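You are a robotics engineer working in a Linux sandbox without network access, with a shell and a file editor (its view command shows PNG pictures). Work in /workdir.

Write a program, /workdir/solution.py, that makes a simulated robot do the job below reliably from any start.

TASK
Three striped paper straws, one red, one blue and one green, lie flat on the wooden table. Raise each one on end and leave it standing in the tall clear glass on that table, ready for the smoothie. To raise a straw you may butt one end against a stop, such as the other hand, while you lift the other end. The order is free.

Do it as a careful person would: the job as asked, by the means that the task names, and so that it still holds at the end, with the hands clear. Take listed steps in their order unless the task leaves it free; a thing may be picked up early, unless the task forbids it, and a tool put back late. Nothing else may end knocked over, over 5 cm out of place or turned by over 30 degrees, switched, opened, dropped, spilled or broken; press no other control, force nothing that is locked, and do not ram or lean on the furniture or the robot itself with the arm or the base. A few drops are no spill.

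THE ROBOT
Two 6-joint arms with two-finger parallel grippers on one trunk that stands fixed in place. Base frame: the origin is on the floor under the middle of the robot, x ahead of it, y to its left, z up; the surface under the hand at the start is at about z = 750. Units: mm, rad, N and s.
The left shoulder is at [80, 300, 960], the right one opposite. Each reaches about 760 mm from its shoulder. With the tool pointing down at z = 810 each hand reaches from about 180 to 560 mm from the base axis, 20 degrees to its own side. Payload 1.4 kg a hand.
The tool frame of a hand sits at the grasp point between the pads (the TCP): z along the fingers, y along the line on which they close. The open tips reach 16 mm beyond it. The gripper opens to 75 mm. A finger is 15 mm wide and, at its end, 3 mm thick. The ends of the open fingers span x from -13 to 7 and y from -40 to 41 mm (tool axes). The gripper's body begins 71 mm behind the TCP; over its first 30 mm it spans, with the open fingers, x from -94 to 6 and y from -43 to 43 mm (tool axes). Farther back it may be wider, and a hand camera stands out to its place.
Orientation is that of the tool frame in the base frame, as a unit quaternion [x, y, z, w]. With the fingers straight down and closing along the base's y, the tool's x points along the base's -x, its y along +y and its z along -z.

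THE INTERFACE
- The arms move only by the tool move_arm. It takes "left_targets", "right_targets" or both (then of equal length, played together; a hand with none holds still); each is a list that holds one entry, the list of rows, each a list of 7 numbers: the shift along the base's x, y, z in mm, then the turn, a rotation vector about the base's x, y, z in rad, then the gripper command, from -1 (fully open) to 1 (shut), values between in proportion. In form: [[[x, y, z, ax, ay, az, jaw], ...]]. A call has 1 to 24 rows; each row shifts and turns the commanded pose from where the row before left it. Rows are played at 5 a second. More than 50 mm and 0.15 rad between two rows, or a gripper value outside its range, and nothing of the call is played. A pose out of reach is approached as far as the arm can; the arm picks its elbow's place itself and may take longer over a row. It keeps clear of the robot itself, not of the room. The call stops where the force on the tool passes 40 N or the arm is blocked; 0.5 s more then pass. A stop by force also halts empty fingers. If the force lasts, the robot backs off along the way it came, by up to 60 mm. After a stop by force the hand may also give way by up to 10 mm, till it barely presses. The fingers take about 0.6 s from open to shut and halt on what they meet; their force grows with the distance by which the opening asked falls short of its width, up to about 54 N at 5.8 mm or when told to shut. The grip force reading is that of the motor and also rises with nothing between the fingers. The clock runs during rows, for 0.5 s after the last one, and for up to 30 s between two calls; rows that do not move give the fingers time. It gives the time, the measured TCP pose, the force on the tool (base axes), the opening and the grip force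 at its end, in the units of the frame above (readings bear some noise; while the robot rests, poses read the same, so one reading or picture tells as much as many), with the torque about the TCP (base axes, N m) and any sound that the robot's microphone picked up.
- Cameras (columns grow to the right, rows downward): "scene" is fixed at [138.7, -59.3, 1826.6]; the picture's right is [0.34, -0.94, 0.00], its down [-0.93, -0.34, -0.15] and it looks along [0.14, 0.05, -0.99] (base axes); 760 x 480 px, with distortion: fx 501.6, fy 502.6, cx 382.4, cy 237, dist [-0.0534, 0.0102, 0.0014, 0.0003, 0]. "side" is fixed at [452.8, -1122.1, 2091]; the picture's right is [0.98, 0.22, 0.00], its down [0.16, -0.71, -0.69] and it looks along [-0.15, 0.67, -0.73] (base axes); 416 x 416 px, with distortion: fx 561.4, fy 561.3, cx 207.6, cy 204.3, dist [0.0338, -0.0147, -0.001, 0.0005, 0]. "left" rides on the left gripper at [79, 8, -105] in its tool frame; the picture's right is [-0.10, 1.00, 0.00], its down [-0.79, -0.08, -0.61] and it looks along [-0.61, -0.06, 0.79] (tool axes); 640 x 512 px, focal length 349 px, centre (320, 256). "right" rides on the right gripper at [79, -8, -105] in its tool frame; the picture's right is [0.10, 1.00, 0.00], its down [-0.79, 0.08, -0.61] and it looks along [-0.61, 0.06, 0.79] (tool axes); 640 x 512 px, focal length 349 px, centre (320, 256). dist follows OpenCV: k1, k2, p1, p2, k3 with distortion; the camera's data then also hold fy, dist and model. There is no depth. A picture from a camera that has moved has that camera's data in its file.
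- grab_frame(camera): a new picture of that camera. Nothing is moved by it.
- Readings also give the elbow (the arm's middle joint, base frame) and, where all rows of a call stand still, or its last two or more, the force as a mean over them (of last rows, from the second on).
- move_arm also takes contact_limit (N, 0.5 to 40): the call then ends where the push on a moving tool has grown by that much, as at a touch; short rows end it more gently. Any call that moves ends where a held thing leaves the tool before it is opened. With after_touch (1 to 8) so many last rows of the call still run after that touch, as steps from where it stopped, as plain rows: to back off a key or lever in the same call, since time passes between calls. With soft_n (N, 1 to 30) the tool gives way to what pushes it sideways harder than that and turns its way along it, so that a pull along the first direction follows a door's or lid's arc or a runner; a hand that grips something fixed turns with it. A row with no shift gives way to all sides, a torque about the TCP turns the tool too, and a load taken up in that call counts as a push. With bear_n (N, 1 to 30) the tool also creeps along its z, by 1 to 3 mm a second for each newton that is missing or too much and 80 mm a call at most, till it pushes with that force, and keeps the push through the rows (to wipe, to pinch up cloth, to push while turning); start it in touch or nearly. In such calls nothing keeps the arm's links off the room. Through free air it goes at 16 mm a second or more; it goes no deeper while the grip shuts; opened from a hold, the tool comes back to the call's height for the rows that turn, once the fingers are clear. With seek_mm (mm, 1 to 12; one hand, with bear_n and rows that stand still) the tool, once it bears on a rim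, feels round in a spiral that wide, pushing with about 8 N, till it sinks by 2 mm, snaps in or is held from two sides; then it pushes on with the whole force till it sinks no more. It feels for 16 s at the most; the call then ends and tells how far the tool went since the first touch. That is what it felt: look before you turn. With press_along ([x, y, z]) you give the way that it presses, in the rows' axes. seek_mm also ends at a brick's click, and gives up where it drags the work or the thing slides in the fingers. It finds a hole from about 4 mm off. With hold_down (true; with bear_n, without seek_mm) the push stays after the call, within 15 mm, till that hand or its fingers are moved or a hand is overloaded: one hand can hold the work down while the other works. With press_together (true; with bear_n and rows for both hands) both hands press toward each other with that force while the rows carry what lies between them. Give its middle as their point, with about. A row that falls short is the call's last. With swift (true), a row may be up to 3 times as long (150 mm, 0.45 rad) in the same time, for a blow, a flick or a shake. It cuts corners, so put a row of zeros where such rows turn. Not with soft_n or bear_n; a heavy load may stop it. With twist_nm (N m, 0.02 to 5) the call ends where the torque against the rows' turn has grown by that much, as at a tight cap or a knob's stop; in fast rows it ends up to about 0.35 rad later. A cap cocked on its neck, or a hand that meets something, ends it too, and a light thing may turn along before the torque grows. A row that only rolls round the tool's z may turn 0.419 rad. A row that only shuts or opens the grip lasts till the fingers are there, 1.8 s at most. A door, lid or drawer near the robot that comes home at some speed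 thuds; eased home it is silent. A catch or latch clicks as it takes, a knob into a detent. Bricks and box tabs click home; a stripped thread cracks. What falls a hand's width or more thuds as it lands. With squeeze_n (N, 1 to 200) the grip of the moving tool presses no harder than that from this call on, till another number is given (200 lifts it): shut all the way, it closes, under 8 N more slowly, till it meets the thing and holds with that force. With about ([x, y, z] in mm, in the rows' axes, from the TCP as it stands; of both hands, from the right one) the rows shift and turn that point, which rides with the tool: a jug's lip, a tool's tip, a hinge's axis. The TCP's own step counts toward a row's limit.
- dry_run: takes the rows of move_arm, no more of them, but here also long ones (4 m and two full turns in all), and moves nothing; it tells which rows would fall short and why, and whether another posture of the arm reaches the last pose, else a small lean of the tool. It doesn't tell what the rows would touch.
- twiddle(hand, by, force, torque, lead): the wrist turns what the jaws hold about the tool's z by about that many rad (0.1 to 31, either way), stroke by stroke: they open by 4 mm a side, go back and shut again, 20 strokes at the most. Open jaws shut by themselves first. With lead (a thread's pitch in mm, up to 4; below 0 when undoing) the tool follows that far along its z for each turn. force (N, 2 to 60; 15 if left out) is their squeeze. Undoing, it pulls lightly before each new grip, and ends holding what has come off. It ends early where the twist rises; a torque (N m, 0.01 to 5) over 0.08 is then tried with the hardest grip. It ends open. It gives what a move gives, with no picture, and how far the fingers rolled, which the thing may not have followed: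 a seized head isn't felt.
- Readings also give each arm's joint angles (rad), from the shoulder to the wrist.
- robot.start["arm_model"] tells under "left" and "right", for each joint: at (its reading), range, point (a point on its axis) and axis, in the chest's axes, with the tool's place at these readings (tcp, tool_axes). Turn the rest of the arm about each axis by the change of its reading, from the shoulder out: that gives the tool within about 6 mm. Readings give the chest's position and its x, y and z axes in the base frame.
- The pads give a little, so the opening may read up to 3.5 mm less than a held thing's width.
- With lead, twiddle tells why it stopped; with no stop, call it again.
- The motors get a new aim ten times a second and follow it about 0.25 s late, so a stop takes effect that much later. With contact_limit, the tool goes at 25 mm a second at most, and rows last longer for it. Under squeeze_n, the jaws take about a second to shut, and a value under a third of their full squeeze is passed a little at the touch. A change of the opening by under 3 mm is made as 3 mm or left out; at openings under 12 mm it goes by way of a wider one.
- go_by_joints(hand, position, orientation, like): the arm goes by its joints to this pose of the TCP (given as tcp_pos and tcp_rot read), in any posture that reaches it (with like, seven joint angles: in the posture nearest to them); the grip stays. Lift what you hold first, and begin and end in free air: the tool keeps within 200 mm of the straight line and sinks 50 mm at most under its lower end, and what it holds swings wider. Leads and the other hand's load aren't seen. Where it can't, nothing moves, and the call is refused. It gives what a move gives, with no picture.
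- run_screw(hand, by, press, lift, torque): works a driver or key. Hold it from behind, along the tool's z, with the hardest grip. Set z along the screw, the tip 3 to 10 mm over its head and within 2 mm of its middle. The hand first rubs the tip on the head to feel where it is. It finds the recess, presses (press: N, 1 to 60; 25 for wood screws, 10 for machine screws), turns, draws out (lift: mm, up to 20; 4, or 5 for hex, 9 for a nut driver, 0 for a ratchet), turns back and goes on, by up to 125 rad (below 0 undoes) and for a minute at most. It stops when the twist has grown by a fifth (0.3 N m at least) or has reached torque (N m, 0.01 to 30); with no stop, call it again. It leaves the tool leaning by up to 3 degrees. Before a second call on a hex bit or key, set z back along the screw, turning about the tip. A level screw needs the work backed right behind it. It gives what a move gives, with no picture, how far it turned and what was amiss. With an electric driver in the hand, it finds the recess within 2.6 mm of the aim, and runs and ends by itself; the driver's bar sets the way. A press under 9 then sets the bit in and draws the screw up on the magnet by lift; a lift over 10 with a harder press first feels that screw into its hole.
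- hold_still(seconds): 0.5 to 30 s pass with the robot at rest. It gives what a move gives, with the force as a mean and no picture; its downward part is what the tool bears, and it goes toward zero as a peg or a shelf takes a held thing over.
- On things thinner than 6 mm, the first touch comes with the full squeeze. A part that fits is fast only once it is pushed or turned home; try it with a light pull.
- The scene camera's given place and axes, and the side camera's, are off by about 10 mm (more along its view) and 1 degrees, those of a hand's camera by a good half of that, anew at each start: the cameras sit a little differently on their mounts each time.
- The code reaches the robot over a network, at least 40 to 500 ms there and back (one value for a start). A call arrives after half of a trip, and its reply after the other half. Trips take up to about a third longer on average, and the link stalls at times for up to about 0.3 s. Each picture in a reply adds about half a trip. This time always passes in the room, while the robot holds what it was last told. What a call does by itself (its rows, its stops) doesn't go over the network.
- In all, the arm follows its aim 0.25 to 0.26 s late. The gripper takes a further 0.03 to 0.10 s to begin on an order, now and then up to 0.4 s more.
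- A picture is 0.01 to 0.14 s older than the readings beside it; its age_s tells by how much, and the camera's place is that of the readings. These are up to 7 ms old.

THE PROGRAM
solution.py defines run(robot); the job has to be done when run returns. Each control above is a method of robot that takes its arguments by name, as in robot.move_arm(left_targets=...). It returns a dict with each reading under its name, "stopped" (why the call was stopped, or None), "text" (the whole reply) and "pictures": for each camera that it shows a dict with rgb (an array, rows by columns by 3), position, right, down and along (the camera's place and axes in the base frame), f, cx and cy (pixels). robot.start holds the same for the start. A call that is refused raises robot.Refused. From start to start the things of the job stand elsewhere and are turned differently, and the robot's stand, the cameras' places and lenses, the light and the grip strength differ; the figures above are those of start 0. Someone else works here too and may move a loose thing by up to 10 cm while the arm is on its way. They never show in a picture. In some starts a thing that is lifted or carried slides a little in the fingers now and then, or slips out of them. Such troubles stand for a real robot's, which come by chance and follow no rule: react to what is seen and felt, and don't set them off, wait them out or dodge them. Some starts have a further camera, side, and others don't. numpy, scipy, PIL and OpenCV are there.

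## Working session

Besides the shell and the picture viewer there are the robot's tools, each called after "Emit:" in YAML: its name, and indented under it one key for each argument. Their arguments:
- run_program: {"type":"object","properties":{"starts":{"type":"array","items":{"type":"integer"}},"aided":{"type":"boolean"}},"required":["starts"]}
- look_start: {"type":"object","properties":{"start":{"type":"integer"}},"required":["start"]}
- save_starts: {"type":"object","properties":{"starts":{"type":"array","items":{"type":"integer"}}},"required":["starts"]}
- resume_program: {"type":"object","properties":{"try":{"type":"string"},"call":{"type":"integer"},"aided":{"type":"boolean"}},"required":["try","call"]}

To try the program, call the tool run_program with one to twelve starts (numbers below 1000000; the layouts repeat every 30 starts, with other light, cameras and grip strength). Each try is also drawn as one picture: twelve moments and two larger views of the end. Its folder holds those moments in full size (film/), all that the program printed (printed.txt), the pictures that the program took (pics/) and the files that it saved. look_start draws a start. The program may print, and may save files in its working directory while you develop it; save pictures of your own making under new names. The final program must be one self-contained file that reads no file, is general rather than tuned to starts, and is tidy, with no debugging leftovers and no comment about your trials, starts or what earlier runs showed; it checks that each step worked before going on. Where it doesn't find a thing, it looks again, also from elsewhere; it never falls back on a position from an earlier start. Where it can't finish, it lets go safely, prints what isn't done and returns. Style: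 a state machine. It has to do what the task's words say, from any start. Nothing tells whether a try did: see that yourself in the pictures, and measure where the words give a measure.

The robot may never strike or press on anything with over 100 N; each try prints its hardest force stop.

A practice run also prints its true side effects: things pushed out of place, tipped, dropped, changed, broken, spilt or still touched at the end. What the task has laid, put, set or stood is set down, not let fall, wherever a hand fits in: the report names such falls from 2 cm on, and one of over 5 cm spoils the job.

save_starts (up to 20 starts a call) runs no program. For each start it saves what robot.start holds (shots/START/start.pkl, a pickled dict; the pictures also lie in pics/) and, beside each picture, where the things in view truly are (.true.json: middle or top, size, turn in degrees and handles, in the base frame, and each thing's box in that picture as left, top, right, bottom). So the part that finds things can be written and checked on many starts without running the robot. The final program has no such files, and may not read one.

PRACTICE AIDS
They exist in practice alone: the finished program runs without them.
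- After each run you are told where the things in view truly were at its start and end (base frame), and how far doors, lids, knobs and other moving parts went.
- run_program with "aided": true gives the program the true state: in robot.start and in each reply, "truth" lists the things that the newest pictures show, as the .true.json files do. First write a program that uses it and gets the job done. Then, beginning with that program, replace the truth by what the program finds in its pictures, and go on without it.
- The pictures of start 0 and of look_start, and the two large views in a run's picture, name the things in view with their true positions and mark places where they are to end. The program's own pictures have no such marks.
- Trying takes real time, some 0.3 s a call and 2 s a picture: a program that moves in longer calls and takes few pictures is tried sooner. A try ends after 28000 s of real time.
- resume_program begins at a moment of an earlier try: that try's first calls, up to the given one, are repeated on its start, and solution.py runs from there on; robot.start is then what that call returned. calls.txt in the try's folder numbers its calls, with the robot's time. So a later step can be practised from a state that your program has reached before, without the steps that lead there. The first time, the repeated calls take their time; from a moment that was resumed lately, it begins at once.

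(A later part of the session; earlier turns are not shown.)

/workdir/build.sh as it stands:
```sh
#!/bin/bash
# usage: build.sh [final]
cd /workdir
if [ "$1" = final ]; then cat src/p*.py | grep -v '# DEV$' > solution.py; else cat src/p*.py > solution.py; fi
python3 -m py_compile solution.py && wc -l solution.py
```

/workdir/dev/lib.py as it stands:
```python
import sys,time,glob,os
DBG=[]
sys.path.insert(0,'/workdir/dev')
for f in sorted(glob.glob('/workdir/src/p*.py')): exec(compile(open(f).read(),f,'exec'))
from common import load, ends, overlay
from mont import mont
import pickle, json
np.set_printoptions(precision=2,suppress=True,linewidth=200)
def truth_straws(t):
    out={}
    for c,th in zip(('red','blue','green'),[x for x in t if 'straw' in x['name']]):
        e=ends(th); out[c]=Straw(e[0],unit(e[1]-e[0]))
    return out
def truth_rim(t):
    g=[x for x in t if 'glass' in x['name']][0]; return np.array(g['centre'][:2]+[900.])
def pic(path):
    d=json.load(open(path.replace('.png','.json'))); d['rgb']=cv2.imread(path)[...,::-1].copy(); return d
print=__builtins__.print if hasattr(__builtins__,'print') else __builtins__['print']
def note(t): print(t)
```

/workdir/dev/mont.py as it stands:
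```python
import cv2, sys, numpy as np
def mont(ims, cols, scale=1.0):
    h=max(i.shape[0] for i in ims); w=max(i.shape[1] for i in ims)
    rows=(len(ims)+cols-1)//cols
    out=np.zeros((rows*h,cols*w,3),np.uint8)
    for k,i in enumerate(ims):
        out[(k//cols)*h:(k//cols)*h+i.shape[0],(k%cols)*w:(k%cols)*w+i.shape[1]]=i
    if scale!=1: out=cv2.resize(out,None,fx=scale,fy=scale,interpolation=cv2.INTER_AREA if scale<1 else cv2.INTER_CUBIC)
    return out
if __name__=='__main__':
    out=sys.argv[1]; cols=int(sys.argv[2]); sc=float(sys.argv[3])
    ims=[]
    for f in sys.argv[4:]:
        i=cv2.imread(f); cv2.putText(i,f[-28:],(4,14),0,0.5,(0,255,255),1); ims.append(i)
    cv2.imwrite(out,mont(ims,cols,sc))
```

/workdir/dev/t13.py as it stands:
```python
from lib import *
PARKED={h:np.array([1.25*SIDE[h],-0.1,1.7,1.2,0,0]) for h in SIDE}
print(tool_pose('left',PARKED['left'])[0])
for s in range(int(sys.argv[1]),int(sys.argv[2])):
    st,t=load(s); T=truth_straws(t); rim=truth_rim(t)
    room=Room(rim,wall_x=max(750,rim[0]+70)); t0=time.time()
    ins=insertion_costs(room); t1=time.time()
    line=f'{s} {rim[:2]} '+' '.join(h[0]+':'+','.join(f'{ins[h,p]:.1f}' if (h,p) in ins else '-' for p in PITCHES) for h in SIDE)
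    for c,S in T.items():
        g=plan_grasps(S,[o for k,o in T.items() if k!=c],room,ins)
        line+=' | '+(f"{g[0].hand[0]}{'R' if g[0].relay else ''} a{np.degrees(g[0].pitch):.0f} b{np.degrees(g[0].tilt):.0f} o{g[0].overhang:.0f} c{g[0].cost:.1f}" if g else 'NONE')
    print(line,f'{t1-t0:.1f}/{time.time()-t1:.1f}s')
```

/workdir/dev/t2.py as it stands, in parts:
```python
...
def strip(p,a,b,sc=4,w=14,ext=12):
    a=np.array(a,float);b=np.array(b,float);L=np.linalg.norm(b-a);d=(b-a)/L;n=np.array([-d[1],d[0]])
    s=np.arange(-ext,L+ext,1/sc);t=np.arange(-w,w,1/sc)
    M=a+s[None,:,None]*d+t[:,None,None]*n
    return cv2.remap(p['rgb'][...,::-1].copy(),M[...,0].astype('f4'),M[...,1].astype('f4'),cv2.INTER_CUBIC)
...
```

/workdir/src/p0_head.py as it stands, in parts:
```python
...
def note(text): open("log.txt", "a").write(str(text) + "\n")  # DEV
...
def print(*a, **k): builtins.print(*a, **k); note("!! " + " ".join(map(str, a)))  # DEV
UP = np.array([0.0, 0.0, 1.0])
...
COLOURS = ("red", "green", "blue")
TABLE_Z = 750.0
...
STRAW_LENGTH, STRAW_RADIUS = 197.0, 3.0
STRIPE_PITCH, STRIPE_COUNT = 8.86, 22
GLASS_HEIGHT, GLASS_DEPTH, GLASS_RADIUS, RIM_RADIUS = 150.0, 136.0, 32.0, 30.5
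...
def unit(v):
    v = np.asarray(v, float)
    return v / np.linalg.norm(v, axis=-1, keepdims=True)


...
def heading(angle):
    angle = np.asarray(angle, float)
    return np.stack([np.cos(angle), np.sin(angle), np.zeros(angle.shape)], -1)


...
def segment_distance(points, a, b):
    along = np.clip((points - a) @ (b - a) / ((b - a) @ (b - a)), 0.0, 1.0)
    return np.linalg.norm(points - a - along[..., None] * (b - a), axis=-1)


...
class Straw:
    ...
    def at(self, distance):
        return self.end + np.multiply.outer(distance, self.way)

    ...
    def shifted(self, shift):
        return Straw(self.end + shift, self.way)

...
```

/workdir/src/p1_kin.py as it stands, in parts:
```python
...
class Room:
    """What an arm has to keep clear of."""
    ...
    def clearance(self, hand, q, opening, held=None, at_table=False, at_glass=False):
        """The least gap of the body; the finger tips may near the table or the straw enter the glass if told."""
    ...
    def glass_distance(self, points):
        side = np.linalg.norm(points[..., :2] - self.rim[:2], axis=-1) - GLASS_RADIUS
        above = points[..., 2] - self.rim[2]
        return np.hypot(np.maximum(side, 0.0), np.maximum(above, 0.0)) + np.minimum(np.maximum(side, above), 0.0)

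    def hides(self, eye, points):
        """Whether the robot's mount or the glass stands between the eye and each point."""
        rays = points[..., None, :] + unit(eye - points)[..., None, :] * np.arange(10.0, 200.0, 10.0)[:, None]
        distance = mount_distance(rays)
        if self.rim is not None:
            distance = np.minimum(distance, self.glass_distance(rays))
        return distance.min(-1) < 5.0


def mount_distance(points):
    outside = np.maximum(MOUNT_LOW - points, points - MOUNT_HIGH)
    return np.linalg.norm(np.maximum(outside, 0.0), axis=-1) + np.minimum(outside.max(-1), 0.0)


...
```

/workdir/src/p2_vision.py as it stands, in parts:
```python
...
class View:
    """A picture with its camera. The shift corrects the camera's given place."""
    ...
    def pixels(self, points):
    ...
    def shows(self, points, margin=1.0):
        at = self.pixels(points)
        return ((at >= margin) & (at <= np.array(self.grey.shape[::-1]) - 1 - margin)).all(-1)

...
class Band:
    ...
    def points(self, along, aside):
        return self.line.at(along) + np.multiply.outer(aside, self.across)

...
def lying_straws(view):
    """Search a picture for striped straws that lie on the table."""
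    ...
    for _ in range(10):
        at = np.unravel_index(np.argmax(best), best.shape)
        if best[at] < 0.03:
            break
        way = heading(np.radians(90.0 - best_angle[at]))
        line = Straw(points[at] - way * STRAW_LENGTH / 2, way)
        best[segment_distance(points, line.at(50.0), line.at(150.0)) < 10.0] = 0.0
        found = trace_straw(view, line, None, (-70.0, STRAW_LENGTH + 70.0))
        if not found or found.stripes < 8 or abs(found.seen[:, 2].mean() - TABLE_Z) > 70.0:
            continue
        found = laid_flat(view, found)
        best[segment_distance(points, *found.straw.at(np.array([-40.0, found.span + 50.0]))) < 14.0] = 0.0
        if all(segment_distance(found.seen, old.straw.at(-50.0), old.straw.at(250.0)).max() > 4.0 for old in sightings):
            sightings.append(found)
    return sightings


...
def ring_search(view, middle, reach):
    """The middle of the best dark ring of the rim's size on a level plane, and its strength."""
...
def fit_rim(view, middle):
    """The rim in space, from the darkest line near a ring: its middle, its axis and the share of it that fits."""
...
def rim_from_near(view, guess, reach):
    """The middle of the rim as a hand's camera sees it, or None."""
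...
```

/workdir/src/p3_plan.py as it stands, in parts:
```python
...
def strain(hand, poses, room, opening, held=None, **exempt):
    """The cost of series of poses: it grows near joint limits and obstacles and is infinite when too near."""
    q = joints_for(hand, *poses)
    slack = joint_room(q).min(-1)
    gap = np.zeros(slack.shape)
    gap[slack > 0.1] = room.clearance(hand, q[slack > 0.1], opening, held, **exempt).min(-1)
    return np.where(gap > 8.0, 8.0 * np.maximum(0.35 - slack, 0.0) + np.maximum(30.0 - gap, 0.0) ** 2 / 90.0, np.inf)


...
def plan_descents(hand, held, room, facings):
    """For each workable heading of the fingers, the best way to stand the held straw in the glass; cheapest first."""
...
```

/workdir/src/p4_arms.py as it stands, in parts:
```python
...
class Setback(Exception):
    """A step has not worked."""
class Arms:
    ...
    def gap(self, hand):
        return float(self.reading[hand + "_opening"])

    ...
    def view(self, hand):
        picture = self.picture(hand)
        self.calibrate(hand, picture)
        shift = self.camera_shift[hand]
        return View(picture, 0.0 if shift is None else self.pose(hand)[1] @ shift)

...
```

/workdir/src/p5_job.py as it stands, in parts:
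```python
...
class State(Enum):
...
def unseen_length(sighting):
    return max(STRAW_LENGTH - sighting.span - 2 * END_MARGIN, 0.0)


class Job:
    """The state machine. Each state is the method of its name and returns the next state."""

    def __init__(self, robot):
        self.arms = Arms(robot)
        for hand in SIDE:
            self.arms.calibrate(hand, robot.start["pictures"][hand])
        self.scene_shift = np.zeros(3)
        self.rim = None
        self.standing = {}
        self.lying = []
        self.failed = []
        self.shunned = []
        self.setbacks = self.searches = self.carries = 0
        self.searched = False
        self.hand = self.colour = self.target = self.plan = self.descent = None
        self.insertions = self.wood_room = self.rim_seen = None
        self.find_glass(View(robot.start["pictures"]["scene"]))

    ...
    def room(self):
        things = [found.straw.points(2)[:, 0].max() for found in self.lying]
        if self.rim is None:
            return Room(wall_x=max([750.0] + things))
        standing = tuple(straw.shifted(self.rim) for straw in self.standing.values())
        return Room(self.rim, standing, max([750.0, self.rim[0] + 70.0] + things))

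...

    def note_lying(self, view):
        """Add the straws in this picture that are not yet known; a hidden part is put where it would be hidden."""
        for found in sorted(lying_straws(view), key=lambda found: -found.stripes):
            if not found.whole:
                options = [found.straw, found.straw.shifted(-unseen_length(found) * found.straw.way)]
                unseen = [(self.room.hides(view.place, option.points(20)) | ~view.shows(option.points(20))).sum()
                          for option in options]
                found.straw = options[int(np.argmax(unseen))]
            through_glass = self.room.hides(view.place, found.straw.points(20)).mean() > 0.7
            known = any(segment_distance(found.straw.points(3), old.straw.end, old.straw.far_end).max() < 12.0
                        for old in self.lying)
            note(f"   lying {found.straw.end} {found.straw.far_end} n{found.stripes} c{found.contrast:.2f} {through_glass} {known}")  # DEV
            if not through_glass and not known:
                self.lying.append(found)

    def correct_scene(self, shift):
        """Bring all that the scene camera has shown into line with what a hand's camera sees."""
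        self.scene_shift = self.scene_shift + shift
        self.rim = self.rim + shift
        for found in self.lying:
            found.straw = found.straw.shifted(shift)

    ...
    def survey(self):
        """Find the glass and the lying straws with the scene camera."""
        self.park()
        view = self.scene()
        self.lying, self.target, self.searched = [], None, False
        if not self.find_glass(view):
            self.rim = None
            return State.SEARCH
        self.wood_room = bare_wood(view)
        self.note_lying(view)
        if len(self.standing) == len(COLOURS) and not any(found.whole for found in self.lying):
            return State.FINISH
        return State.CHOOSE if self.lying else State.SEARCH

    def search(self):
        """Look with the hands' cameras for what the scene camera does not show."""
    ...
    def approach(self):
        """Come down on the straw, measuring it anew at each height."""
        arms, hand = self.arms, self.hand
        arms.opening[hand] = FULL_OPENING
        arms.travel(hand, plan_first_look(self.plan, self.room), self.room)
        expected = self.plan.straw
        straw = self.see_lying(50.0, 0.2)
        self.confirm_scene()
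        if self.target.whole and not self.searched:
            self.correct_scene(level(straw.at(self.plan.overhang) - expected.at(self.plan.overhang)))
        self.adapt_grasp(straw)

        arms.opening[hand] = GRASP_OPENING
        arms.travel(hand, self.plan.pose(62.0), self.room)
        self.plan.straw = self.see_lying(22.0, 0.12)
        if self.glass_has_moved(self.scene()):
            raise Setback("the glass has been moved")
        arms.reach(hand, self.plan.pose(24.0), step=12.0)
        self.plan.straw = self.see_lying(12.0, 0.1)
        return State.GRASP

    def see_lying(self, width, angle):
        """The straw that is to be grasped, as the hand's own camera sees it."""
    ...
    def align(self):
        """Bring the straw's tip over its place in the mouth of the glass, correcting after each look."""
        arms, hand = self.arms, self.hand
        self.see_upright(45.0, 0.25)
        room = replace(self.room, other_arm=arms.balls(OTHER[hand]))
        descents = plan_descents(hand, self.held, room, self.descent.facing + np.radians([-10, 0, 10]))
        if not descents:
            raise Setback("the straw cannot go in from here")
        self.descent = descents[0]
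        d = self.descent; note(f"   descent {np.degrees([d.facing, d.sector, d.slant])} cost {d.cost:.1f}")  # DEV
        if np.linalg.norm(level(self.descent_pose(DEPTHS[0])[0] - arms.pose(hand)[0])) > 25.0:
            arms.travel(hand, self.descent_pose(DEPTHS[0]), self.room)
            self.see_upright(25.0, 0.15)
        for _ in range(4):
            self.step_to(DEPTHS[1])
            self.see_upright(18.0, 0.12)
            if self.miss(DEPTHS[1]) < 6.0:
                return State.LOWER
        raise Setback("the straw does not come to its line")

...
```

View /workdir/v/a.png

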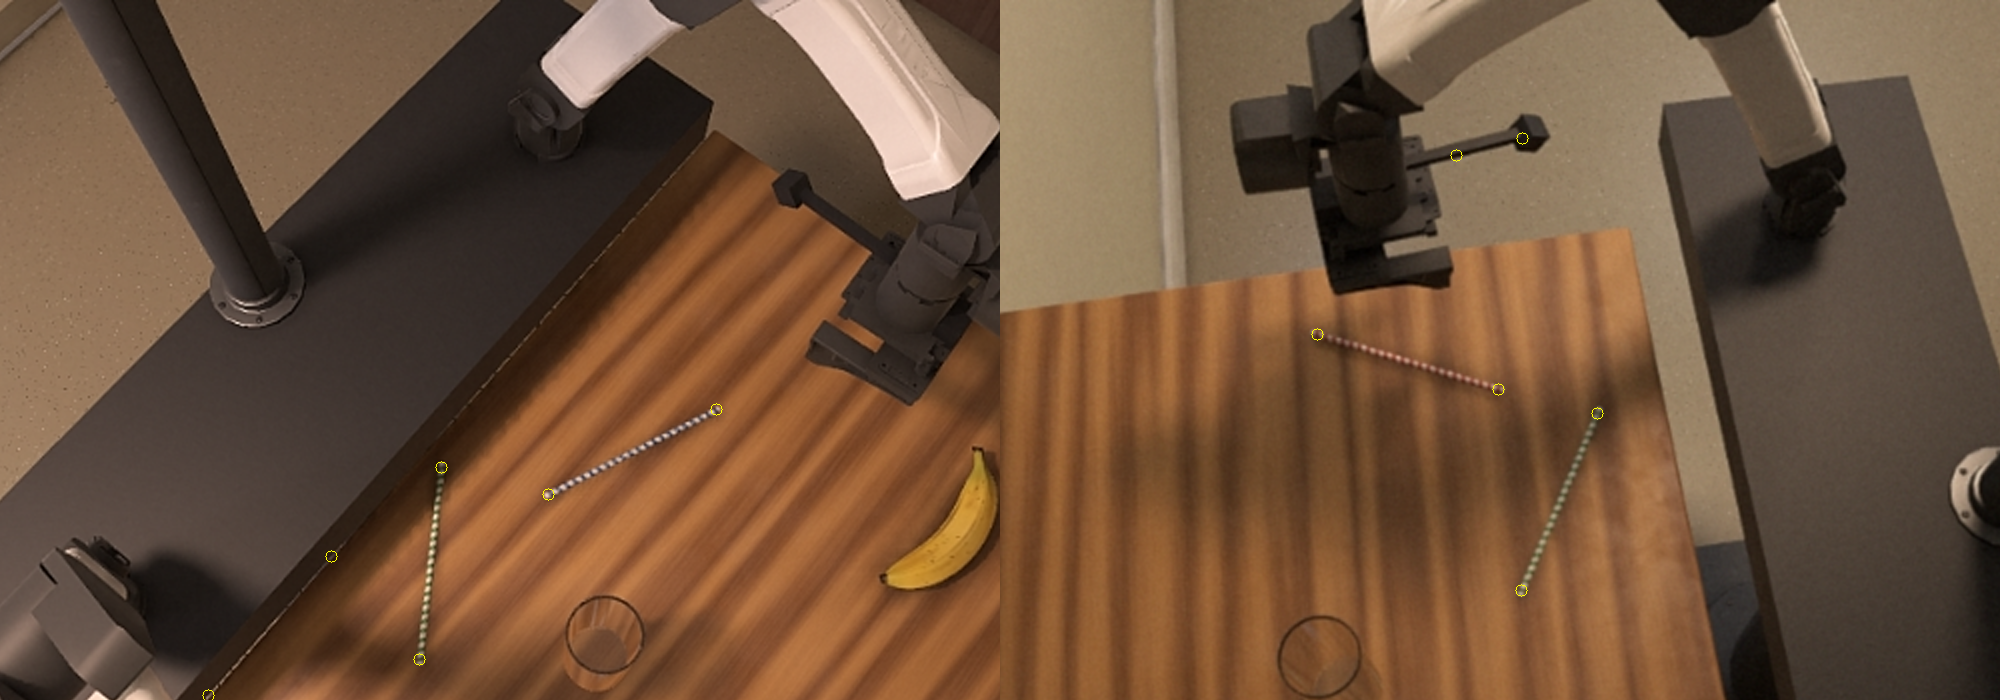

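```bash
cd /workdir && python3 - <<'EOF'
p='src/p2_vision.py'; s=open(p).read()
s=s.replace('''        if not found or found.stripes < 8 or abs(found.seen[:, 2].mean() - TABLE_Z) > 70.0:
            continue
''','''        if (not found or found.stripes < max(8, 0.75 * found.span / STRIPE_PITCH)
                or abs(found.seen[:, 2].mean() - TABLE_Z) > 70.0):
            continue
''')
open(p,'w').write(s)

p='src/p1_kin.py'; s=open(p).read()
s=s.replace('''def mount_distance(points):''','''    def in_line_with_glass(self, eye, points):
        """Whether a straw that stands in the glass could appear where each point does."""
        rays = points[..., None, :] + unit(eye - points)[..., None, :] * np.arange(0.0, 300.0, 10.0)[:, None]
        return Room(self.rim + (STRAW_LENGTH - GLASS_DEPTH) * UP).glass_distance(rays).min(-1) < 14.0


def mount_distance(points):''').replace('''        return distance.min(-1) < 5.0


    def in_line''','''        return distance.min(-1) < 5.0

    def in_line''')
open(p,'w').write(s)

p='src/p3_plan.py'; s=open(p).read()
s=s.replace('''    gap[slack > 0.1] = room.clearance(hand, q[slack > 0.1], opening, held, **exempt).min(-1)
    return np.where(gap > 8.0, 8.0 * np.maximum(0.35 - slack, 0.0) + np.maximum(30.0 - gap, 0.0) ** 2 / 90.0, np.inf)
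''','''    gap[slack > 0.05] = room.clearance(hand, q[slack > 0.05], opening, held, **exempt).min(-1)
    cost = 8.0 * np.maximum(0.35 - slack, 0.0) + 50.0 * np.maximum(0.16 - slack, 0.0)
    return np.where(gap > 8.0, cost + np.maximum(30.0 - gap, 0.0) ** 2 / 90.0, np.inf)
''')
open(p,'w').write(s)

p='src/p5_job.py'; s=open(p).read()
a=s.index('    def note_lying(self, view):'); b=s.index('    def correct_scene(')
s=s[:a]+'''    def note_lying(self, view, doubted=()):
        """Add the straws in this picture that are not yet known; a hidden part is put where it would be hidden."""
        for found in sorted(lying_straws(view), key=lambda found: -found.stripes):
            note(f"   lying {found.straw.end} {found.straw.far_end} n{found.stripes} c{found.contrast:.2f}")  # DEV
            seen = np.linspace(*found.seen, 12)
            if any(runs_along(seen, old.straw, 12.0) for old in self.lying):
                continue
            if not found.whole:
                if (len(self.lying) + len(self.standing) >= len(COLOURS) or any(runs_along(seen, s, 30.0) for s in doubted)
                        or self.rim is not None and self.room.in_line_with_glass(view.place, seen).mean() > 0.85):
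                    note("      ignored")  # DEV
                    continue
                options = [found.straw, found.straw.shifted(-unseen_length(found) * found.straw.way)]
                unseen = [(self.room.hides(view.place, option.points(20)) | ~view.shows(option.points(20))).sum()
                          for option in options]
                found.straw = options[int(np.argmax(unseen))]
            self.lying.append(found)

'''+s[b:]
s=s.replace('''class Job:''','''def runs_along(points, straw, within):
    return segment_distance(points, straw.at(-40.0), straw.at(STRAW_LENGTH + 40.0)).max() < within


class Job:''')
s=s.replace('''        self.failed = []
''','''        self.failed = []
        self.doubted = []
''')
s=s.replace('''        self.note_lying(view)
        if len(self.standing) == len(COLOURS) and not any(found.whole for found in self.lying):
            return State.FINISH
        return State.CHOOSE if self.lying else State.SEARCH
''','''        self.note_lying(view, self.doubted)
        if self.lying:
            return State.CHOOSE
        return State.FINISH if len(self.standing) == len(COLOURS) else State.SEARCH
''')
s=s.replace('''        straw = self.see_lying(50.0, 0.2)
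''','''        self.doubted.append(expected)
        straw = self.see_lying(50.0, 0.2)
        self.doubted.pop()
''')
s=s.replace('''        descents = plan_descents(hand, self.held, room, self.descent.facing + np.radians([-10, 0, 10]))
        if not descents:
            raise Setback("the straw cannot go in from here")
        self.descent = descents[0]
''','''        descents = plan_descents(hand, self.held, room, self.descent.facing + np.radians(np.arange(-30, 31, 10)))
        if not descents:
            self.carries += 1
            raise Setback("the straw cannot go in from here")
        self.descent = min(descents, key=lambda descent: descent.cost + 6.0 * (descent.facing - self.descent.facing) ** 2)
''')
open(p,'w').write(s)
EOF
./build.sh; python3 dev/t13.py 0 30 2>&1 | cut -c1-200 | tail -32
```

```text
1619 solution.py
[ 148.08  565.08 1034.35]
0 [415. 127.] l:-,-,-,0.1,0.0,0.0 r:-,-,1.7,0.2,0.0,0.0 | r a0 b0 o20 c0.2 | l a0 b15 o20 c6.6 | r a0 b-5 o20 c1.9 0.7/0.4s
1 [490. -32.] l:-,-,1.5,0.2,0.0,0.0 r:-,-,5.3,0.2,0.0,0.0 | r a0 b0 o20 c0.4 | l a0 b0 o20 c0.2 | l a-10 b0 o20 c2.0 0.6/0.4s
2 [650. 108.] l:-,-,0.3,0.2,0.0,0.0 r:11.8,1.0,0.3,0.2,0.9,1.5 | r a-20 b-5 o20 c3.4 | lR a-10 b0 o100 c5.1 | r a-20 b0 o20 c3.0 0.8/0.4s
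3 [636.  55.] l:-,8.6,0.3,0.2,0.0,0.0 r:-,1.8,0.3,0.2,0.0,0.9 | r a0 b5 o20 c0.6 | lR a-10 b0 o155 c5.6 | l a0 b0 o20 c0.2 0.7/0.4s
4 [403. 203.] l:-,-,-,0.8,0.0,0.0 r:-,-,0.5,0.2,0.0,0.0 | r a0 b0 o20 c0.2 | l a0 b10 o20 c3.8 | l a0 b0 o20 c0.8 0.5/0.4s
5 [544. -12.] l:-,-,0.7,0.2,0.0,0.0 r:-,-,1.0,0.2,0.0,0.0 | r a0 b0 o20 c0.2 | l a0 b0 o20 c0.2 | r a0 b5 o20 c0.6 0.6/0.3s
6 [525.  56.] l:-,-,2.4,0.2,0.0,0.0 r:-,-,0.6,0.2,0.0,0.0 | r a0 b0 o20 c0.5 | lR a-10 b0 o175 c5.8 | r a0 b0 o20 c0.2 0.6/0.4s
7 [543.  12.] l:-,-,1.0,0.2,0.0,0.0 r:-,-,0.7,0.2,0.0,0.0 | r a0 b0 o20 c0.2 | l a0 b-5 o20 c2.3 | l a0 b0 o20 c0.4 0.6/0.4s
8 [408. -58.] l:-,-,6.8,0.2,0.0,0.0 r:-,-,-,0.1,0.0,0.0 | r a0 b0 o20 c0.1 | l a0 b0 o20 c0.2 | r a0 b0 o20 c0.1 0.5/0.4s
9 [772. -19.] l:-,3.6,0.9,1.6,-,- r:-,0.4,0.0,0.0,2.2,- | rR a-20 b0 o175 c7.3 | l a-10 b10 o20 c3.7 | r a0 b0 o20 c0.4 0.4/0.3s
10 [491. -52.] l:-,-,1.2,0.2,0.0,0.0 r:-,-,6.7,0.2,0.0,0.0 | r a0 b0 o20 c0.2 | l a0 b0 o20 c0.2 | l a-10 b0 o20 c4.4 0.6/0.4s
11 [685.  41.] l:-,1.7,0.3,0.2,0.0,0.9 r:11.1,0.9,0.3,0.2,0.9,1.2 | r a0 b5 o20 c0.6 | l a0 b0 o20 c0.2 | l a0 b0 o20 c0.2 0.7/0.4s
12 [314. 136.] l:-,-,-,3.9,1.3,0.1 r:-,-,7.0,0.0,0.0,0.0 | r a0 b-15 o20 c4.6 | l a10 b0 o20 c3.1 | l a10 b0 o20 c2.8 0.5/0.4s
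13 [366. 169.] l:-,-,-,1.1,0.5,0.0 r:-,-,1.5,0.2,0.0,0.0 | r a0 b0 o20 c0.7 | l a0 b0 o20 c1.1 | l a0 b-5 o20 c1.5 0.6/0.4s
14 [361. 180.] l:-,-,-,1.6,0.8,0.0 r:-,-,1.4,0.2,0.0,0.0 | r a0 b0 o20 c0.2 | l a0 b0 o20 c1.6 | l a0 b0 o20 c1.6 0.6/0.4s
15 [518. 134.] l:-,-,-,0.2,0.0,0.0 r:-,7.2,0.3,0.2,0.0,0.0 | r a0 b5 o20 c0.6 | l a0 b0 o20 c0.2 | l a0 b0 o20 c0.2 0.9/0.4s
16 [ 583. -153.] l:-,1.3,0.3,0.2,0.0,0.9 r:-,-,1.5,0.2,0.0,0.0 | r a0 b0 o20 c0.2 | r a0 b0 o20 c0.2 | r a0 b0 o20 c0.2 0.7/0.4s
17 [615.   4.] l:-,7.6,0.3,0.2,0.0,0.0 r:-,6.9,0.3,0.2,0.0,0.0 | rR a-10 b0 o155 c5.6 | l a-10 b-5 o20 c1.6 | r a0 b0 o20 c1.3 0.8/0.3s
18 [429.  72.] l:-,-,-,0.0,0.0,0.0 r:-,-,3.0,0.2,0.0,0.0 | rR a-10 b0 o100 c5.4 | l a0 b0 o20 c0.0 | l a0 b0 o20 c0.0 0.6/0.4s
19 [447. -13.] l:-,-,6.9,0.2,0.0,0.0 r:-,-,-,0.2,0.0,0.0 | r a0 b0 o20 c0.2 | l a0 b0 o20 c0.2 | l a0 b-5 o20 c0.7 0.5/0.4s
20 [ 491. -140.] l:-,-,0.2,0.2,0.0,0.0 r:-,-,-,0.2,0.0,0.0 | r a0 b0 o20 c0.9 | l a0 b0 o20 c0.2 | r a0 b0 o20 c0.2 0.7/0.4s
21 [448. 208.] l:-,-,-,0.0,0.0,0.0 r:-,6.3,0.3,0.2,0.0,0.0 | r a0 b0 o20 c0.2 | l a0 b0 o20 c0.0 | l a0 b0 o20 c0.0 0.8/0.4s
22 [510. -17.] l:-,-,1.3,0.2,0.0,0.0 r:-,-,1.7,0.2,0.0,0.0 | l a0 b-10 o20 c2.0 | l a0 b0 o20 c0.2 | l a0 b0 o20 c0.2 0.7/0.4s
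23 [542. -64.] l:-,-,0.2,0.2,0.0,0.0 r:-,-,1.5,0.2,0.0,0.0 | rR a0 b0 o130 c5.0 | l a-10 b10 o20 c2.3 | r a0 b0 o20 c0.2 0.6/0.4s
24 [478.  35.] l:-,-,7.1,0.2,0.0,0.0 r:-,-,1.7,0.2,0.0,0.0 | r a0 b5 o20 c0.6 | l a0 b0 o20 c0.2 | l a0 b0 o20 c0.2 0.6/0.4s
25 [505. -59.] l:-,-,0.9,0.2,0.0,0.0 r:-,-,5.3,0.2,0.0,0.0 | r a0 b0 o20 c0.7 | lR a-10 b0 o100 c5.1 | lR a-10 b0 o100 c5.1 0.6/0.3s
26 [581.  40.] l:-,-,0.5,0.2,0.0,0.0 r:-,-,0.3,0.2,0.0,0.0 | r a-10 b0 o20 c0.7 | l a0 b0 o20 c0.2 | l a0 b0 o20 c0.2 0.6/0.4s
27 [462.   6.] l:-,-,6.7,0.2,0.0,0.0 r:-,-,5.6,0.2,0.0,0.0 | l a0 b0 o20 c0.5 | l a0 b0 o20 c0.2 | l a10 b-5 o20 c3.2 0.6/0.5s
28 [434. -79.] l:-,-,2.0,0.2,0.0,0.0 r:-,-,-,0.0,0.0,0.0 | r a0 b0 o20 c0.0 | l a0 b0 o20 c0.6 | rR a10 b0 o155 c9.4 0.5/0.4s
29 [470. -33.] l:-,-,2.2,0.2,0.0,0.0 r:-,-,8.0,0.2,0.0,0.0 | rR a0 b0 o100 c4.6 | l a0 b0 o20 c0.2 | l a0 b0 o20 c0.7 0.6/0.4s
```

Emit:
run_program:
  starts: [2,3,5,6,9,28]

```text
start 2: the program ran to its end; ended at 309 s after 183 calls; force stops 0; side effects: none; picture: runs/008_start2/film.png
truly, at the start (base frame, mm): paper straw middle [552.0, -214.0, 753.0], turned -44.0 degrees; tall glass middle [650.0, 108.0, 825.0], turned 178.0 degrees; paper straw middle [504.0, 92.0, 753.0], turned -54.0 degrees; paper straw middle [471.0, -70.0, 753.0], turned -173.0 degrees; banana middle [812.0, 300.0, 769.0], turned 90.0 degrees
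truly, at the end (base frame, mm): paper straw middle [654.0, 128.0, 862.0], turned 66.0 degrees; tall glass middle [650.0, 108.0, 825.0], turned 178.0 degrees; paper straw middle [648.0, 88.0, 862.0], turned 95.0 degrees; paper straw middle [669.0, 108.0, 861.0], turned -162.0 degrees
All straws stand in the glass.

start 3: the program ran to its end; ended at 325 s after 202 calls; force stops 0; side effects: none; picture: runs/008_start3/film.png
truly, at the start (base frame, mm): paper straw middle [535.0, -103.0, 753.0], turned 126.0 degrees; tall glass middle [636.0, 55.0, 825.0], turned -153.0 degrees; paper straw middle [585.0, 172.0, 753.0], turned 12.0 degrees; paper straw middle [336.0, 97.0, 753.0], turned 28.0 degrees; banana middle [784.0, 300.0, 769.0], turned 90.0 degrees
truly, at the end (base frame, mm): paper straw middle [650.0, 72.0, 862.0], turned 74.0 degrees; tall glass middle [636.0, 55.0, 825.0], turned -153.0 degrees; paper straw middle [650.0, 43.0, 861.0], turned 142.0 degrees; paper straw middle [654.0, 48.0, 862.0], turned -33.0 degrees
All straws stand in the glass.

start 5: the program ran to its end; ended at 234 s after 150 calls; force stops 0; side effects: none; picture: runs/008_start5/film.png
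truly, at the start (base frame, mm): paper straw middle [371.0, -211.0, 753.0], turned -15.0 degrees; tall glass middle [544.0, -12.0, 825.0], turned 163.0 degrees; paper straw middle [414.0, 250.0, 753.0], turned -154.0 degrees; paper straw middle [340.0, -36.0, 753.0], turned 73.0 degrees; banana middle [666.0, 300.0, 769.0], turned 90.0 degrees
truly, at the end (base frame, mm): paper straw middle [563.0, -5.0, 862.0], turned 21.0 degrees; tall glass middle [544.0, -12.0, 825.0], turned 163.0 degrees; paper straw middle [549.0, -23.0, 862.0], turned 29.0 degrees; paper straw middle [548.0, -6.0, 863.0], turned -133.0 degrees
All straws stand in the glass.

start 6: the program ran to its end; ended at 311 s after 193 calls; force stops 0; side effects: none; picture: runs/008_start6/film.png
truly, at the start (base frame, mm): paper straw middle [440.0, -251.0, 753.0], turned -27.0 degrees; tall glass middle [525.0, 56.0, 825.0], turned 143.0 degrees; paper straw middle [449.0, 139.0, 753.0], turned -3.0 degrees; paper straw middle [314.0, -90.0, 753.0], turned -121.0 degrees; banana middle [650.0, 207.0, 769.0], turned 90.0 degrees
truly, at the end (base frame, mm): paper straw middle [512.0, 45.0, 861.0], turned -139.0 degrees; tall glass middle [525.0, 56.0, 825.0], turned 143.0 degrees; paper straw middle [514.0, 54.0, 858.0], turned -18.0 degrees; paper straw middle [534.0, 63.0, 862.0], turned 14.0 degrees
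All straws stand in the glass.

start 9: the program ran to its end; ended at 355 s after 203 calls; force stops 0; side effects: none; picture: runs/008_start9/film.png
truly, at the start (base frame, mm): paper straw middle [673.0, -279.0, 753.0], turned 173.0 degrees; tall glass middle [772.0, -19.0, 825.0], turned 23.0 degrees; paper straw middle [607.0, 146.0, 753.0], turned 88.0 degrees; paper straw middle [453.0, -68.0, 753.0], turned 147.0 degrees
truly, at the end (base frame, mm): paper straw middle [779.0, -36.0, 862.0], turned -45.0 degrees; tall glass middle [772.0, -19.0, 825.0], turned 23.0 degrees; paper straw middle [788.0, -11.0, 861.0], turned 0.0 degrees; paper straw middle [785.0, -34.0, 862.0], turned 156.0 degrees
align: the held straw is not in view
All straws stand in the glass.

start 28: the program ran to its end; ended at 274 s after 182 calls; force stops 0; side effects: none; picture: runs/008_start28/film.png
truly, at the start (base frame, mm): paper straw middle [340.0, -247.0, 753.0], turned -84.0 degrees; tall glass middle [434.0, -79.0, 825.0], turned 80.0 degrees; paper straw middle [409.0, 162.0, 753.0], turned 179.0 degrees; paper straw middle [252.0, -83.0, 753.0], turned 178.0 degrees; banana middle [600.0, 163.0, 769.0], turned 90.0 degrees
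truly, at the end (base frame, mm): paper straw middle [446.0, -63.0, 862.0], turned 47.0 degrees; tall glass middle [434.0, -79.0, 825.0], turned 80.0 degrees; paper straw middle [453.0, -89.0, 862.0], turned 147.0 degrees; paper straw middle [439.0, -88.0, 862.0], turned -37.0 degrees
All straws stand in the glass.
```

```bash
cd /workdir && cat > dev/scan.py <<'EOF'
import sys,re,glob,numpy as np
def nums(s): return [float(x) for x in re.findall(r'-?\d+\.?\d*(?:e-?\d+)?',s)]
for d in sys.argv[1:]:
    out=[]; cur=''
    try: L=open(d+'/log.txt').read().split('\n')
    except FileNotFoundError: continue
    for l in L:
        t=l.strip()
        if t.startswith('plan'):
            if cur: out.append(cur)
            m=re.search(r'plan (\w)\w+ .*pitch (\S+) tilt (\S+) over (\S+) relay (\w)\w+ cost (\S+)',t); cur=f"  {m[1]} p{m[2]} t{m[3]} o{float(m[4]):.0f}{' RELAY' if m[5]=='T' else ''} c{m[6]}"
        elif t.startswith('seen'):
            m=re.search(r'seen (\w)\w+ n(\d+).*moved \[(.*?)\]',t); cur+=f" {m[1]}{m[2]}:{np.linalg.norm(nums(m[3])):.0f}"
        elif t.startswith('touch'):
            m=re.search(r'miss \[(.*?)\] F \[(.*?)\]',t); cur+=f" T{np.linalg.norm(nums(m[1])[:2]):.0f},{nums(m[1])[2]:.0f},F{nums(m[2])[2]:.0f}"
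        elif t.startswith('held'):
            m=re.search(r'pinch \[(.*?)\] way \[(.*?)\]',t); cur+=f" H{nums(m[1])[2]:.0f}/{nums(m[2])[1]:.0f}°"
        elif t.startswith('upright'):
            m=re.search(r'n(\d+) m(\S+) rise (\S+)',t); cur+=f" U{m[1]}r{float(m[3]):.0f}"
        elif t.startswith('inside'):
            m=re.search(r'n(\d+)',t); cur+=f" I{m[1]}"
        elif t.startswith('tip [') :
            m=re.search(r' d\[(.*?)\] over (\S+)',t); cur+=f"d{np.linalg.norm(nums(m[1])[:2]):.0f}"; over=m[2]
        elif t.startswith('miss'):
            v=nums(t)[1:]; cur+=f"m{max(np.hypot(*v[0:2]),np.hypot(*v[3:5])):.0f}"
        elif t.startswith('felt'):
            v=nums(re.search(r'\[(.*?)\]',t)[1]); cur+=f" F{len(v)}{'' if len(v)>1 and -(v[-1]+v[-2])<2.1 else '(NO STALL)'}"
        elif t.startswith('tip depth'):
            cur+=f" D{nums(t)[0]:.0f} ov{float(over):.0f}"
        elif t.startswith('in the glass'): cur+=f" ={t.count(',')+1 if chr(39) in t else 0}"
        elif t.startswith('!!') and 'All straws' not in t: cur+=f"\n    {t}\n   "
        elif 'SEARCH' in t or 'LAY_DOWN' in t: cur+=' '+t
        elif t=='ignored': cur+=' ign'
    out.append(cur)
    print(d.split('/')[-1]); print('\n'.join(out))
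EOF
python3 dev/scan.py runs/008_*
```

```text
008_start2
  r p-10 t-10 o20 c2.3 r13:24 r11:1 r11:4 T2,3,F4 H15/-20° H15/-20° U19r-8d8 U19r0d2m4 I18d2m2 I18d1m2 F6(NO STALL) D138 ov20 =1
  r p-20 t-5 o20 c3.8 g13:6 g11:1 g11:3 T0,2,F4 H15/-20° H15/-20° U19r-12d8 U19r1d4m5 I19d1m2 I19d1m2 F6 D138 ov21 =2
  l p-10 t0 o100 RELAY c5.1 b18:5 b19:4 b18:17 T3,5,F2 H16/-12° [196] LAY_DOWN F8
  l p0 t0 o20 c0.2 b12:4 b10:1 b10:2 T1,-0,F6 H13/2° H13/2° U19r-6d6 U19r-0d0m1 I19d1m1 I15d1m2 F7 D136 ov20 =3
008_start28
  r p0 t0 o20 c0.0 r11:10 r10:5 r10:3 T1,-0,F8 H13/-0° H15/0° U19r-16d11 U22r-0d1m4 I20d0m2 I19d1m2 F8 D142 ov20 =1
  l p0 t5 o20 c1.0 b10:12 b9:2 b9:1 T1,2,F1 H14/-1° H16/-2° U17r-0d14 U21r1d2m3 I21d0m2 I21d1m2 F7 D135 ov21 =2
  l p10 t0 o175 RELAY c9.6 g21:7 g18:27 g20:24 T3,2,F0 H12/8° [173] LAY_DOWN F8
  l p0 t0 o20 c0.0 g11:7 g10:1 g9:0 T1,-0,F2 H11/0° H13/-0° U16r4d15 U18r2d2m3m1 I19d0m2 F6 D133 ov22 =3
008_start3
  l p0 t0 o20 c0.2 g12:8 g10:4 g10:2 T1,0,F5 H12/-2° H14/-3° U16r-4d18 U18r-16d25m26 U18r16d20m23 U18r13d3m3 I18d3m5 I18d1m1 F8 D140 ov13 =1
  r p0 t0 o20 c0.5 r14:29 r10:3 r10:3 T2,-0,F1 H12/-0° H13/0° U19r-27d32 U18r-1d1 U19r2d2m2 I18d4m3 I18d1m4 F9 D139 ov9 =2
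  l p-10 t0 o155 RELAY c5.6 b22:26 b20:3 b17:4 T2,1,F3 H12/-10° [210] LAY_DOWN F8
  l p0 t0 o20 c0.0 b13:1 b11:6 b10:1 T0,0,F4 H13/-2° H15/1° U18r-7d15 U18r3d0m2 I17d3m4 I17d2m4 F7 D136 ov22 =3
008_start5
  r p0 t0 o20 c0.2 r11:16 r10:3 r10:3 T2,0,F4 H13/-1° H15/-1° U16r1d17 U19r1d1m1 I18d1m2 I18d0m1 F8 D142 ov21 =1
  l p0 t0 o20 c0.2 b12:12 b8:5 b9:4 T1,0,F5 H12/4° H14/3° U19r-26d27 U19r-2d2 U19r0d1m2 I18d1m1 I18d2m3 F7 D136 ov7 =2
  r p0 t5 o20 c0.4 g12:16 g10:5 g10:2 T1,-0,F4 H12/0° H13/-0° U16r-2d24 U19r2d2m3 I19d0m1 I20d0m1 F8 D141 ov22 =3
008_start6
  r p0 t0 o20 c0.2 g10:17 g9:2 g9:2 T2,0,F3 H12/-2° H12/-2° U17r2d11 U20r-1d3m2 I20d2m5 I21d2m0 F8 D142 ov18 =1
  r p0 t0 o20 c0.4 r12:13 r9:3 r9:2 T2,-1,F3 H12/-2° H13/-3° U16r5d11 U19r-0d4m6 I18d4m2 I18d2m2 F8 D139 ov18 =2
  l p-10 t0 o175 RELAY c5.8 b22:9 b16:6 b12:4 T1,1,F7 H14/-11° [187] LAY_DOWN F8
  l p0 t0 o20 c0.4 b11:8 b9:2 b9:2 T1,0,F5 H13/2° H13/2° U19r1d15 U19r0d5m6 U19r-1d1m1 I18d5m6 I13d4m6 F9 D136 ov19 =3
008_start9
  r p-10 t0 o20 c0.7 g13:5 g10:7 g10:2 T1,1,F4 H15/-8° H16/-8° U15r-20d23 U18r3d2m3 I19d2m4 I18d1m3 F9 D139 ov16 =1 ign
  l p-10 t10 o20 c2.7 b10:31 b11:13 b10:3 T2,2,F3 H15/-10° H15/-10° U18r-31d18 U18r-0d1m1 I17d3m4 I18d0m3 F8 D140 ov5 =2 ign
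  r p-20 t-5 o175 RELAY c8.4 r22:19 r22:3 r22:2 T2,1,F4 H13/-17° [207] LAY_DOWN F8 ign
  r p0 t0 o20 c0.4 r10:17 r10:5 r10:3 T1,1,F4 H13/-1° H14/0° U15r-17d24
    !! align: the held straw is not in view
    H14/0° U19r-18d19 U18r4d4m3 I18d2m3 I17d1m2 F10 D142 ov18 =3 ign
```

```bash
cd /workdir && grep -n -m1 -A22 "CARRY" runs/008_start3/log.txt | cut -c1-190; echo; grep -B8 -A16 "not in view" runs/008_start9/log.txt | cut -c1-190;  grep -A8 "relay True" runs/008_start28/log.txt | cut -c1-190; ls runs/008_start3/pics/*.png | head -20 | xargs -n1 basename | tr '\n' ' '; echo; ls runs/008_start9/pics/*.png | tail -18 | xargs -n1 basename | tr '\n' ' '
```

```text
19:[32] CARRY
20-   ring [633.  46. 900.] 0.120
21-   descent [-40. -54.   0.] cost 0.1/0.4 watch [-186.6 -107.8  194. ] x [-0.7  0.7  0.1]
22-   held n7 pinch [ 2.  -0.2 13.7] way [-0.3 -2.6] first -10.6 gap 4.8
23-[50] ALIGN
24-   upright n16 m0.05 rise -3.6 seen rim [634.7  59.6 922.9]
25-      tip [-12.    0.7  46.6] lean [-4.7 -0.7] rim [648.7  54.4 903.6] d[15.7  8.4  3.6] over 19.4 way [3.8 1.2]
26-   descent [-40. -54.   0.] cost 0.1
27-   upright n18 m0.10 rise -16.0 seen rim [614.4  49.9 941.8]
28-      tip [26.5  5.7  0.6] lean [-0.5  0. ] rim [626.   44.8 903.6] d[-22.8  -9.6   0. ] over 3.4 way [3.9 1.2]
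29-      miss -16.0 [ 23.6   9.7 -15.4  23.6   9.7 -15.4]
30-   upright n18 m0.08 rise 16.0 seen rim [634.7  59.4 923.1]
31-      tip [-18.8 -10.   19. ] lean [ 0.5 -0.1] rim [645.3  51.  903.6] d[19.3  6.3  0. ] over 8.4 way [3.9 1.3]
32-      miss -16.0 [-21.7  -6.    3.  -21.7  -6.    3. ]
33-   upright n18 m0.08 rise 13.4 seen rim [634.5  59.3 923.2]
34-      tip [ 2.4 -7.2 22. ] lean [-0.1  0.1] rim [646.7  54.  903.6] d[1.5 2.9 0. ] over 13.4 way [3.9 1.2]
35-      miss -16.0 [-0.6 -3.1  6.  -0.6 -3.1  6. ]
36-[60] LOWER
37-   inside n18 m0.09 first 17.8 depth off [ 3.4  1.9 -1.9]
38-      tip [  5.4  -8.3 -33.8] lean [ 0.6 -0.6] rim [645.5  56.2 903.6] d[-1.3  2.2  0. ] over 13.4 way [3.9 1.2]
39-      miss 35.0 [ 2.5 -4.3  1.2  2.4 -4.1  1.2]
40-   inside n18 m0.19 first 21.2 depth off [ 8.6  5.  -6.1]
41-      tip [  2.2  -3.  -81.2] lean [ 1.6 -2.2] rim [644.8  57.3 903.6] d[-0.6  1.1  0. ] over 13.3 way [3.9 1.3]

   descent [ 20. -90.  10.] cost 2.6/3.1 watch [-202.5   73.7  194. ] x [-0.5 -0.8  0.1]
   held n7 pinch [ 2.  -0.3 14.5] way [-0.8  0.3] first -7.6 gap 5.0
[283] ALIGN
   standing? green n22 top [ 21.9 -24.8  60.3] cross [ 19.7 -20.5   0. ] foot [  14.7  -10.7 -136. ] seen [  54.9 -130.6]
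   standing? blue n21 top [31.9  6.1 58.9] cross [24.9  6.4  0. ] foot [   8.7    7.  -136. ] seen [  53.4 -131.3]
   upright n15 m0.15 rise -16.8 seen rim [770.7 -25.2 930.5]
      tip [-20.5  17.2  44.9] lean [-13.5  -5.8] rim [786.6 -21.4 916. ] d[ 12.6 -20.9  16. ] over 16.8 way [-1.2  3.5]
   descent [ 20. -90.  10.] cost 3.4
!! align: the held straw is not in view
[287] RECOVER
[296] CARRY
   ring [774.   -0.5 900. ] 0.103
   descent [ 20. -90.  10.] cost 2.5/5.3 watch [-227.7  191.1  267.7] x [0.5 0.9 0.1]
   held n7 pinch [ 2.   0.2 13.7] way [-0.8  0.4] first -9.0 gap 5.0
[308] ALIGN
   standing? green n21 top [ 26.6 -28.7  56.1] cross [ 23.6 -25.7   0. ] foot [  16.4  -18.3 -136. ] seen [  50.6 -134.9]
   standing? blue n12 top [38.8  1.7 52.8] cross [31.   1.2  0. ] foot [  10.9    0.1 -136. ] seen [ 47.4 -49. ]
   upright n19 m0.16 rise -18.1 seen rim [770.7 -30.7 944.5]
      tip [-28.2   2.5  19.5] lean [-7.  -2.2] rim [777.7 -19.4 916. ] d[  3.7 -18.9  16. ] over 14.0 way [-1.7  1.9]
   descent [ 20. -90.  10.] cost 2.6
   upright n18 m0.21 rise 3.5 seen rim [770.9 -30.7 944.3]
      tip [-0.1 -2.3 24. ] lean [-10.1  -3.2] rim [779.4 -22.8 916. ] d[ 1.6 -3.4  0. ] over 17.6 way [-2.  2.]
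      miss -16.0 [-0.1  2.7  8.  -0.1  2.7  8. ]
[312] LOWER
   inside n18 m0.23 first 10.4 depth off [ 1.6 -1.7 -1.5]
   plan left at [178.4 -79.4 753. ] way [-1.  0. -0.] pitch 10 tilt 0 over 175.0 relay True cost 9.6
[146] APPROACH
   seen green n21 m0.13 moved [4.5 1.5 5.5] slide -8.9/-4.4 slope 0.6 yaw -2.5 z 758.5
   ring [429. -77. 900.] 0.116
   seen green n18 m0.15 moved [26.6 -4.   0.2] slide -35.4/-8.6 slope 0.7 yaw -0.0 z 758.7
   ring [433.5 -75.5 900. ] 0.116
   seen green n20 m0.15 moved [-24.2   3.4   0.3] slide -17.7/-42.1 slope 0.7 yaw 0.2 z 759.1
[163] GRASP
   touch miss [ 1.3 -2.5  2.4] F [-1.0, 1.5, 0.1]
000_left.png 000_right.png 000_scene.png 000_side.png 004_scene.png 008_left.png 009_scene.png 011_left.png 012_scene.png 014_left.png 020_left.png 021_scene.png 026_left.png 030_right.png 034_right.png 038_right.png 043_right.png 046_right.png 049_right.png 067_right.png 
164_right.png 165_scene.png 167_right.png 168_scene.png 172_right.png 178_right.png 179_scene.png 182_right.png 186_left.png 189_left.png 192_scene.png 194_right.png 197_left.png 202_left.png 205_left.png 208_left.png 226_left.png 230_scene.png 
```

```bash
cd /workdir && python3 - <<'EOF'
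import sys; sys.path.insert(0,'dev')
from lib import *
ims=[]
for path,guess in [('runs/008_start3/pics/030_right.png',[634.7,59.6,922.9]),('runs/008_start3/pics/034_right.png',[634.7,59.6,922.9]),('runs/008_start9/pics/186_left.png',[770.7,-25.2,930.5]),('runs/008_start9/pics/189_left.png',[770.7,-25.2,930.5])]:
    v=View(pic(path)); guess=np.array(guess)
    sight=unit(guess-v.place)
    rings=[ring_search(v,guess+sight*f,(20,20)) for f in np.arange(-45.,46,15)]
    print([f'{r[1]:.3f}' for r in rings])
    for r in rings:
        m,n,sh=fit_rim(v,r[0]); print('   ',r[0],m,np.degrees(n[:2]),f'{sh:.2f}')
    m=rim_from_near(v,guess,20.)
    im=cv2.resize(v.rgb[...,::-1].copy(),None,fx=3,fy=3,interpolation=cv2.INTER_CUBIC)
    for q in v.pixels(m+RIM_RADIUS*heading(np.arange(16)*np.pi/8))*3+1: cv2.circle(im,tuple(int(x) for x in q),2,(0,255,255),-1)
    c=(v.pixels(m)*3).astype(int); x0=np.clip(c[0]-450,0,1920-900); y0=np.clip(c[1]-200,0,1536-400)
    ims.append(im[y0:y0+400,x0:x0+900])
cv2.imwrite('v/a.png',mont(ims,2))
EOF
```

```text
['0.044', '0.071', '0.068', '0.066', '0.069', '0.042', '0.047']
    [596.07  39.26 949.23] [607.67  44.31 941.27] [ 1.03 -2.04] 0.67
    [607.78  45.87 940.45] [627.99  54.   922.94] [-5.02  0.04] 0.92
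    [617.99  49.49 931.68] [628.02  54.02 922.91] [-5.04  0.05] 0.91
    [626.7  53.1 922.9] [628.02  54.02 922.91] [-5.04  0.05] 0.91
    [633.91  59.71 914.12] [627.88  53.92 923.01] [-4.97  0.15] 0.93
    [642.62  66.33 905.35] [626.43  52.96 923.34] [-2.57  2.06] 0.77
    [664.83  69.94 896.57] [665.17  71.17 892.59] [-9.66 -5.05] 0.59
['0.046', '0.065', '0.059', '0.065', '0.064', '0.042', '0.043']
    [599.07  40.78 949.25] [606.68  43.89 942.59] [ 0.83 -3.11] 0.62
    [609.28  44.38 940.46] [627.67  53.73 923.23] [-4.81  0.18] 0.88
    [617.99  49.49 931.68] [627.67  53.73 923.23] [-4.81  0.18] 0.88
    [626.7  53.1 922.9] [627.66  53.73 923.23] [-4.8   0.18] 0.88
    [633.91  59.71 914.12] [627.66  53.72 923.23] [-4.8   0.18] 0.88
    [642.62  67.82 905.34] [627.56  53.64 923.29] [-4.71  0.27] 0.88
    [664.83  69.92 896.55] [665.84  71.31 891.99] [-9.74 -4.84] 0.60
['0.059', '0.067', '0.089', '0.080', '0.064', '0.045', '0.041']
    [741.81 -16.94 956.55] [772.9  -29.04 931.48] [-6.67  0.58] 0.89
    [751.27 -19.36 947.87] [772.9  -29.04 931.48] [-6.67  0.59] 0.89
    [762.24 -23.28 939.18] [772.9  -29.04 931.48] [-6.67  0.59] 0.89
    [771.7 -28.7 930.5] [772.9  -29.03 931.49] [-6.67  0.58] 0.89
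    [779.66 -34.12 921.82] [772.92 -29.04 931.47] [-6.67  0.58] 0.89
    [804.13 -44.04 913.13] [773.23 -29.21 930.97] [-7.29  0.93] 0.73
    [803.09 -38.96 904.45] [771.6  -28.3  931.65] [-4.55 -1.03] 0.72
['0.055', '0.064', '0.085', '0.079', '0.062', '0.046', '0.041']
    [743.31  -9.45 956.56] [773.17 -29.03 931.46] [-6.74  0.68] 0.88
    [752.77 -20.87 947.88] [773.17 -29.03 931.46] [-6.73  0.68] 0.88
    [762.24 -23.28 939.19] [773.17 -29.03 931.46] [-6.72  0.68] 0.88
    [771.7 -28.7 930.5] [773.16 -29.02 931.47] [-6.73  0.67] 0.88
    [779.66 -34.12 921.81] [773.12 -29.01 931.49] [-6.73  0.64] 0.89
    [789.13 -39.53 913.12] [773.02 -28.96 931.54] [-6.74  0.52] 0.89
    [804.59 -38.95 904.44] [771.75 -28.28 931.79] [-4.87 -0.93] 0.72
```

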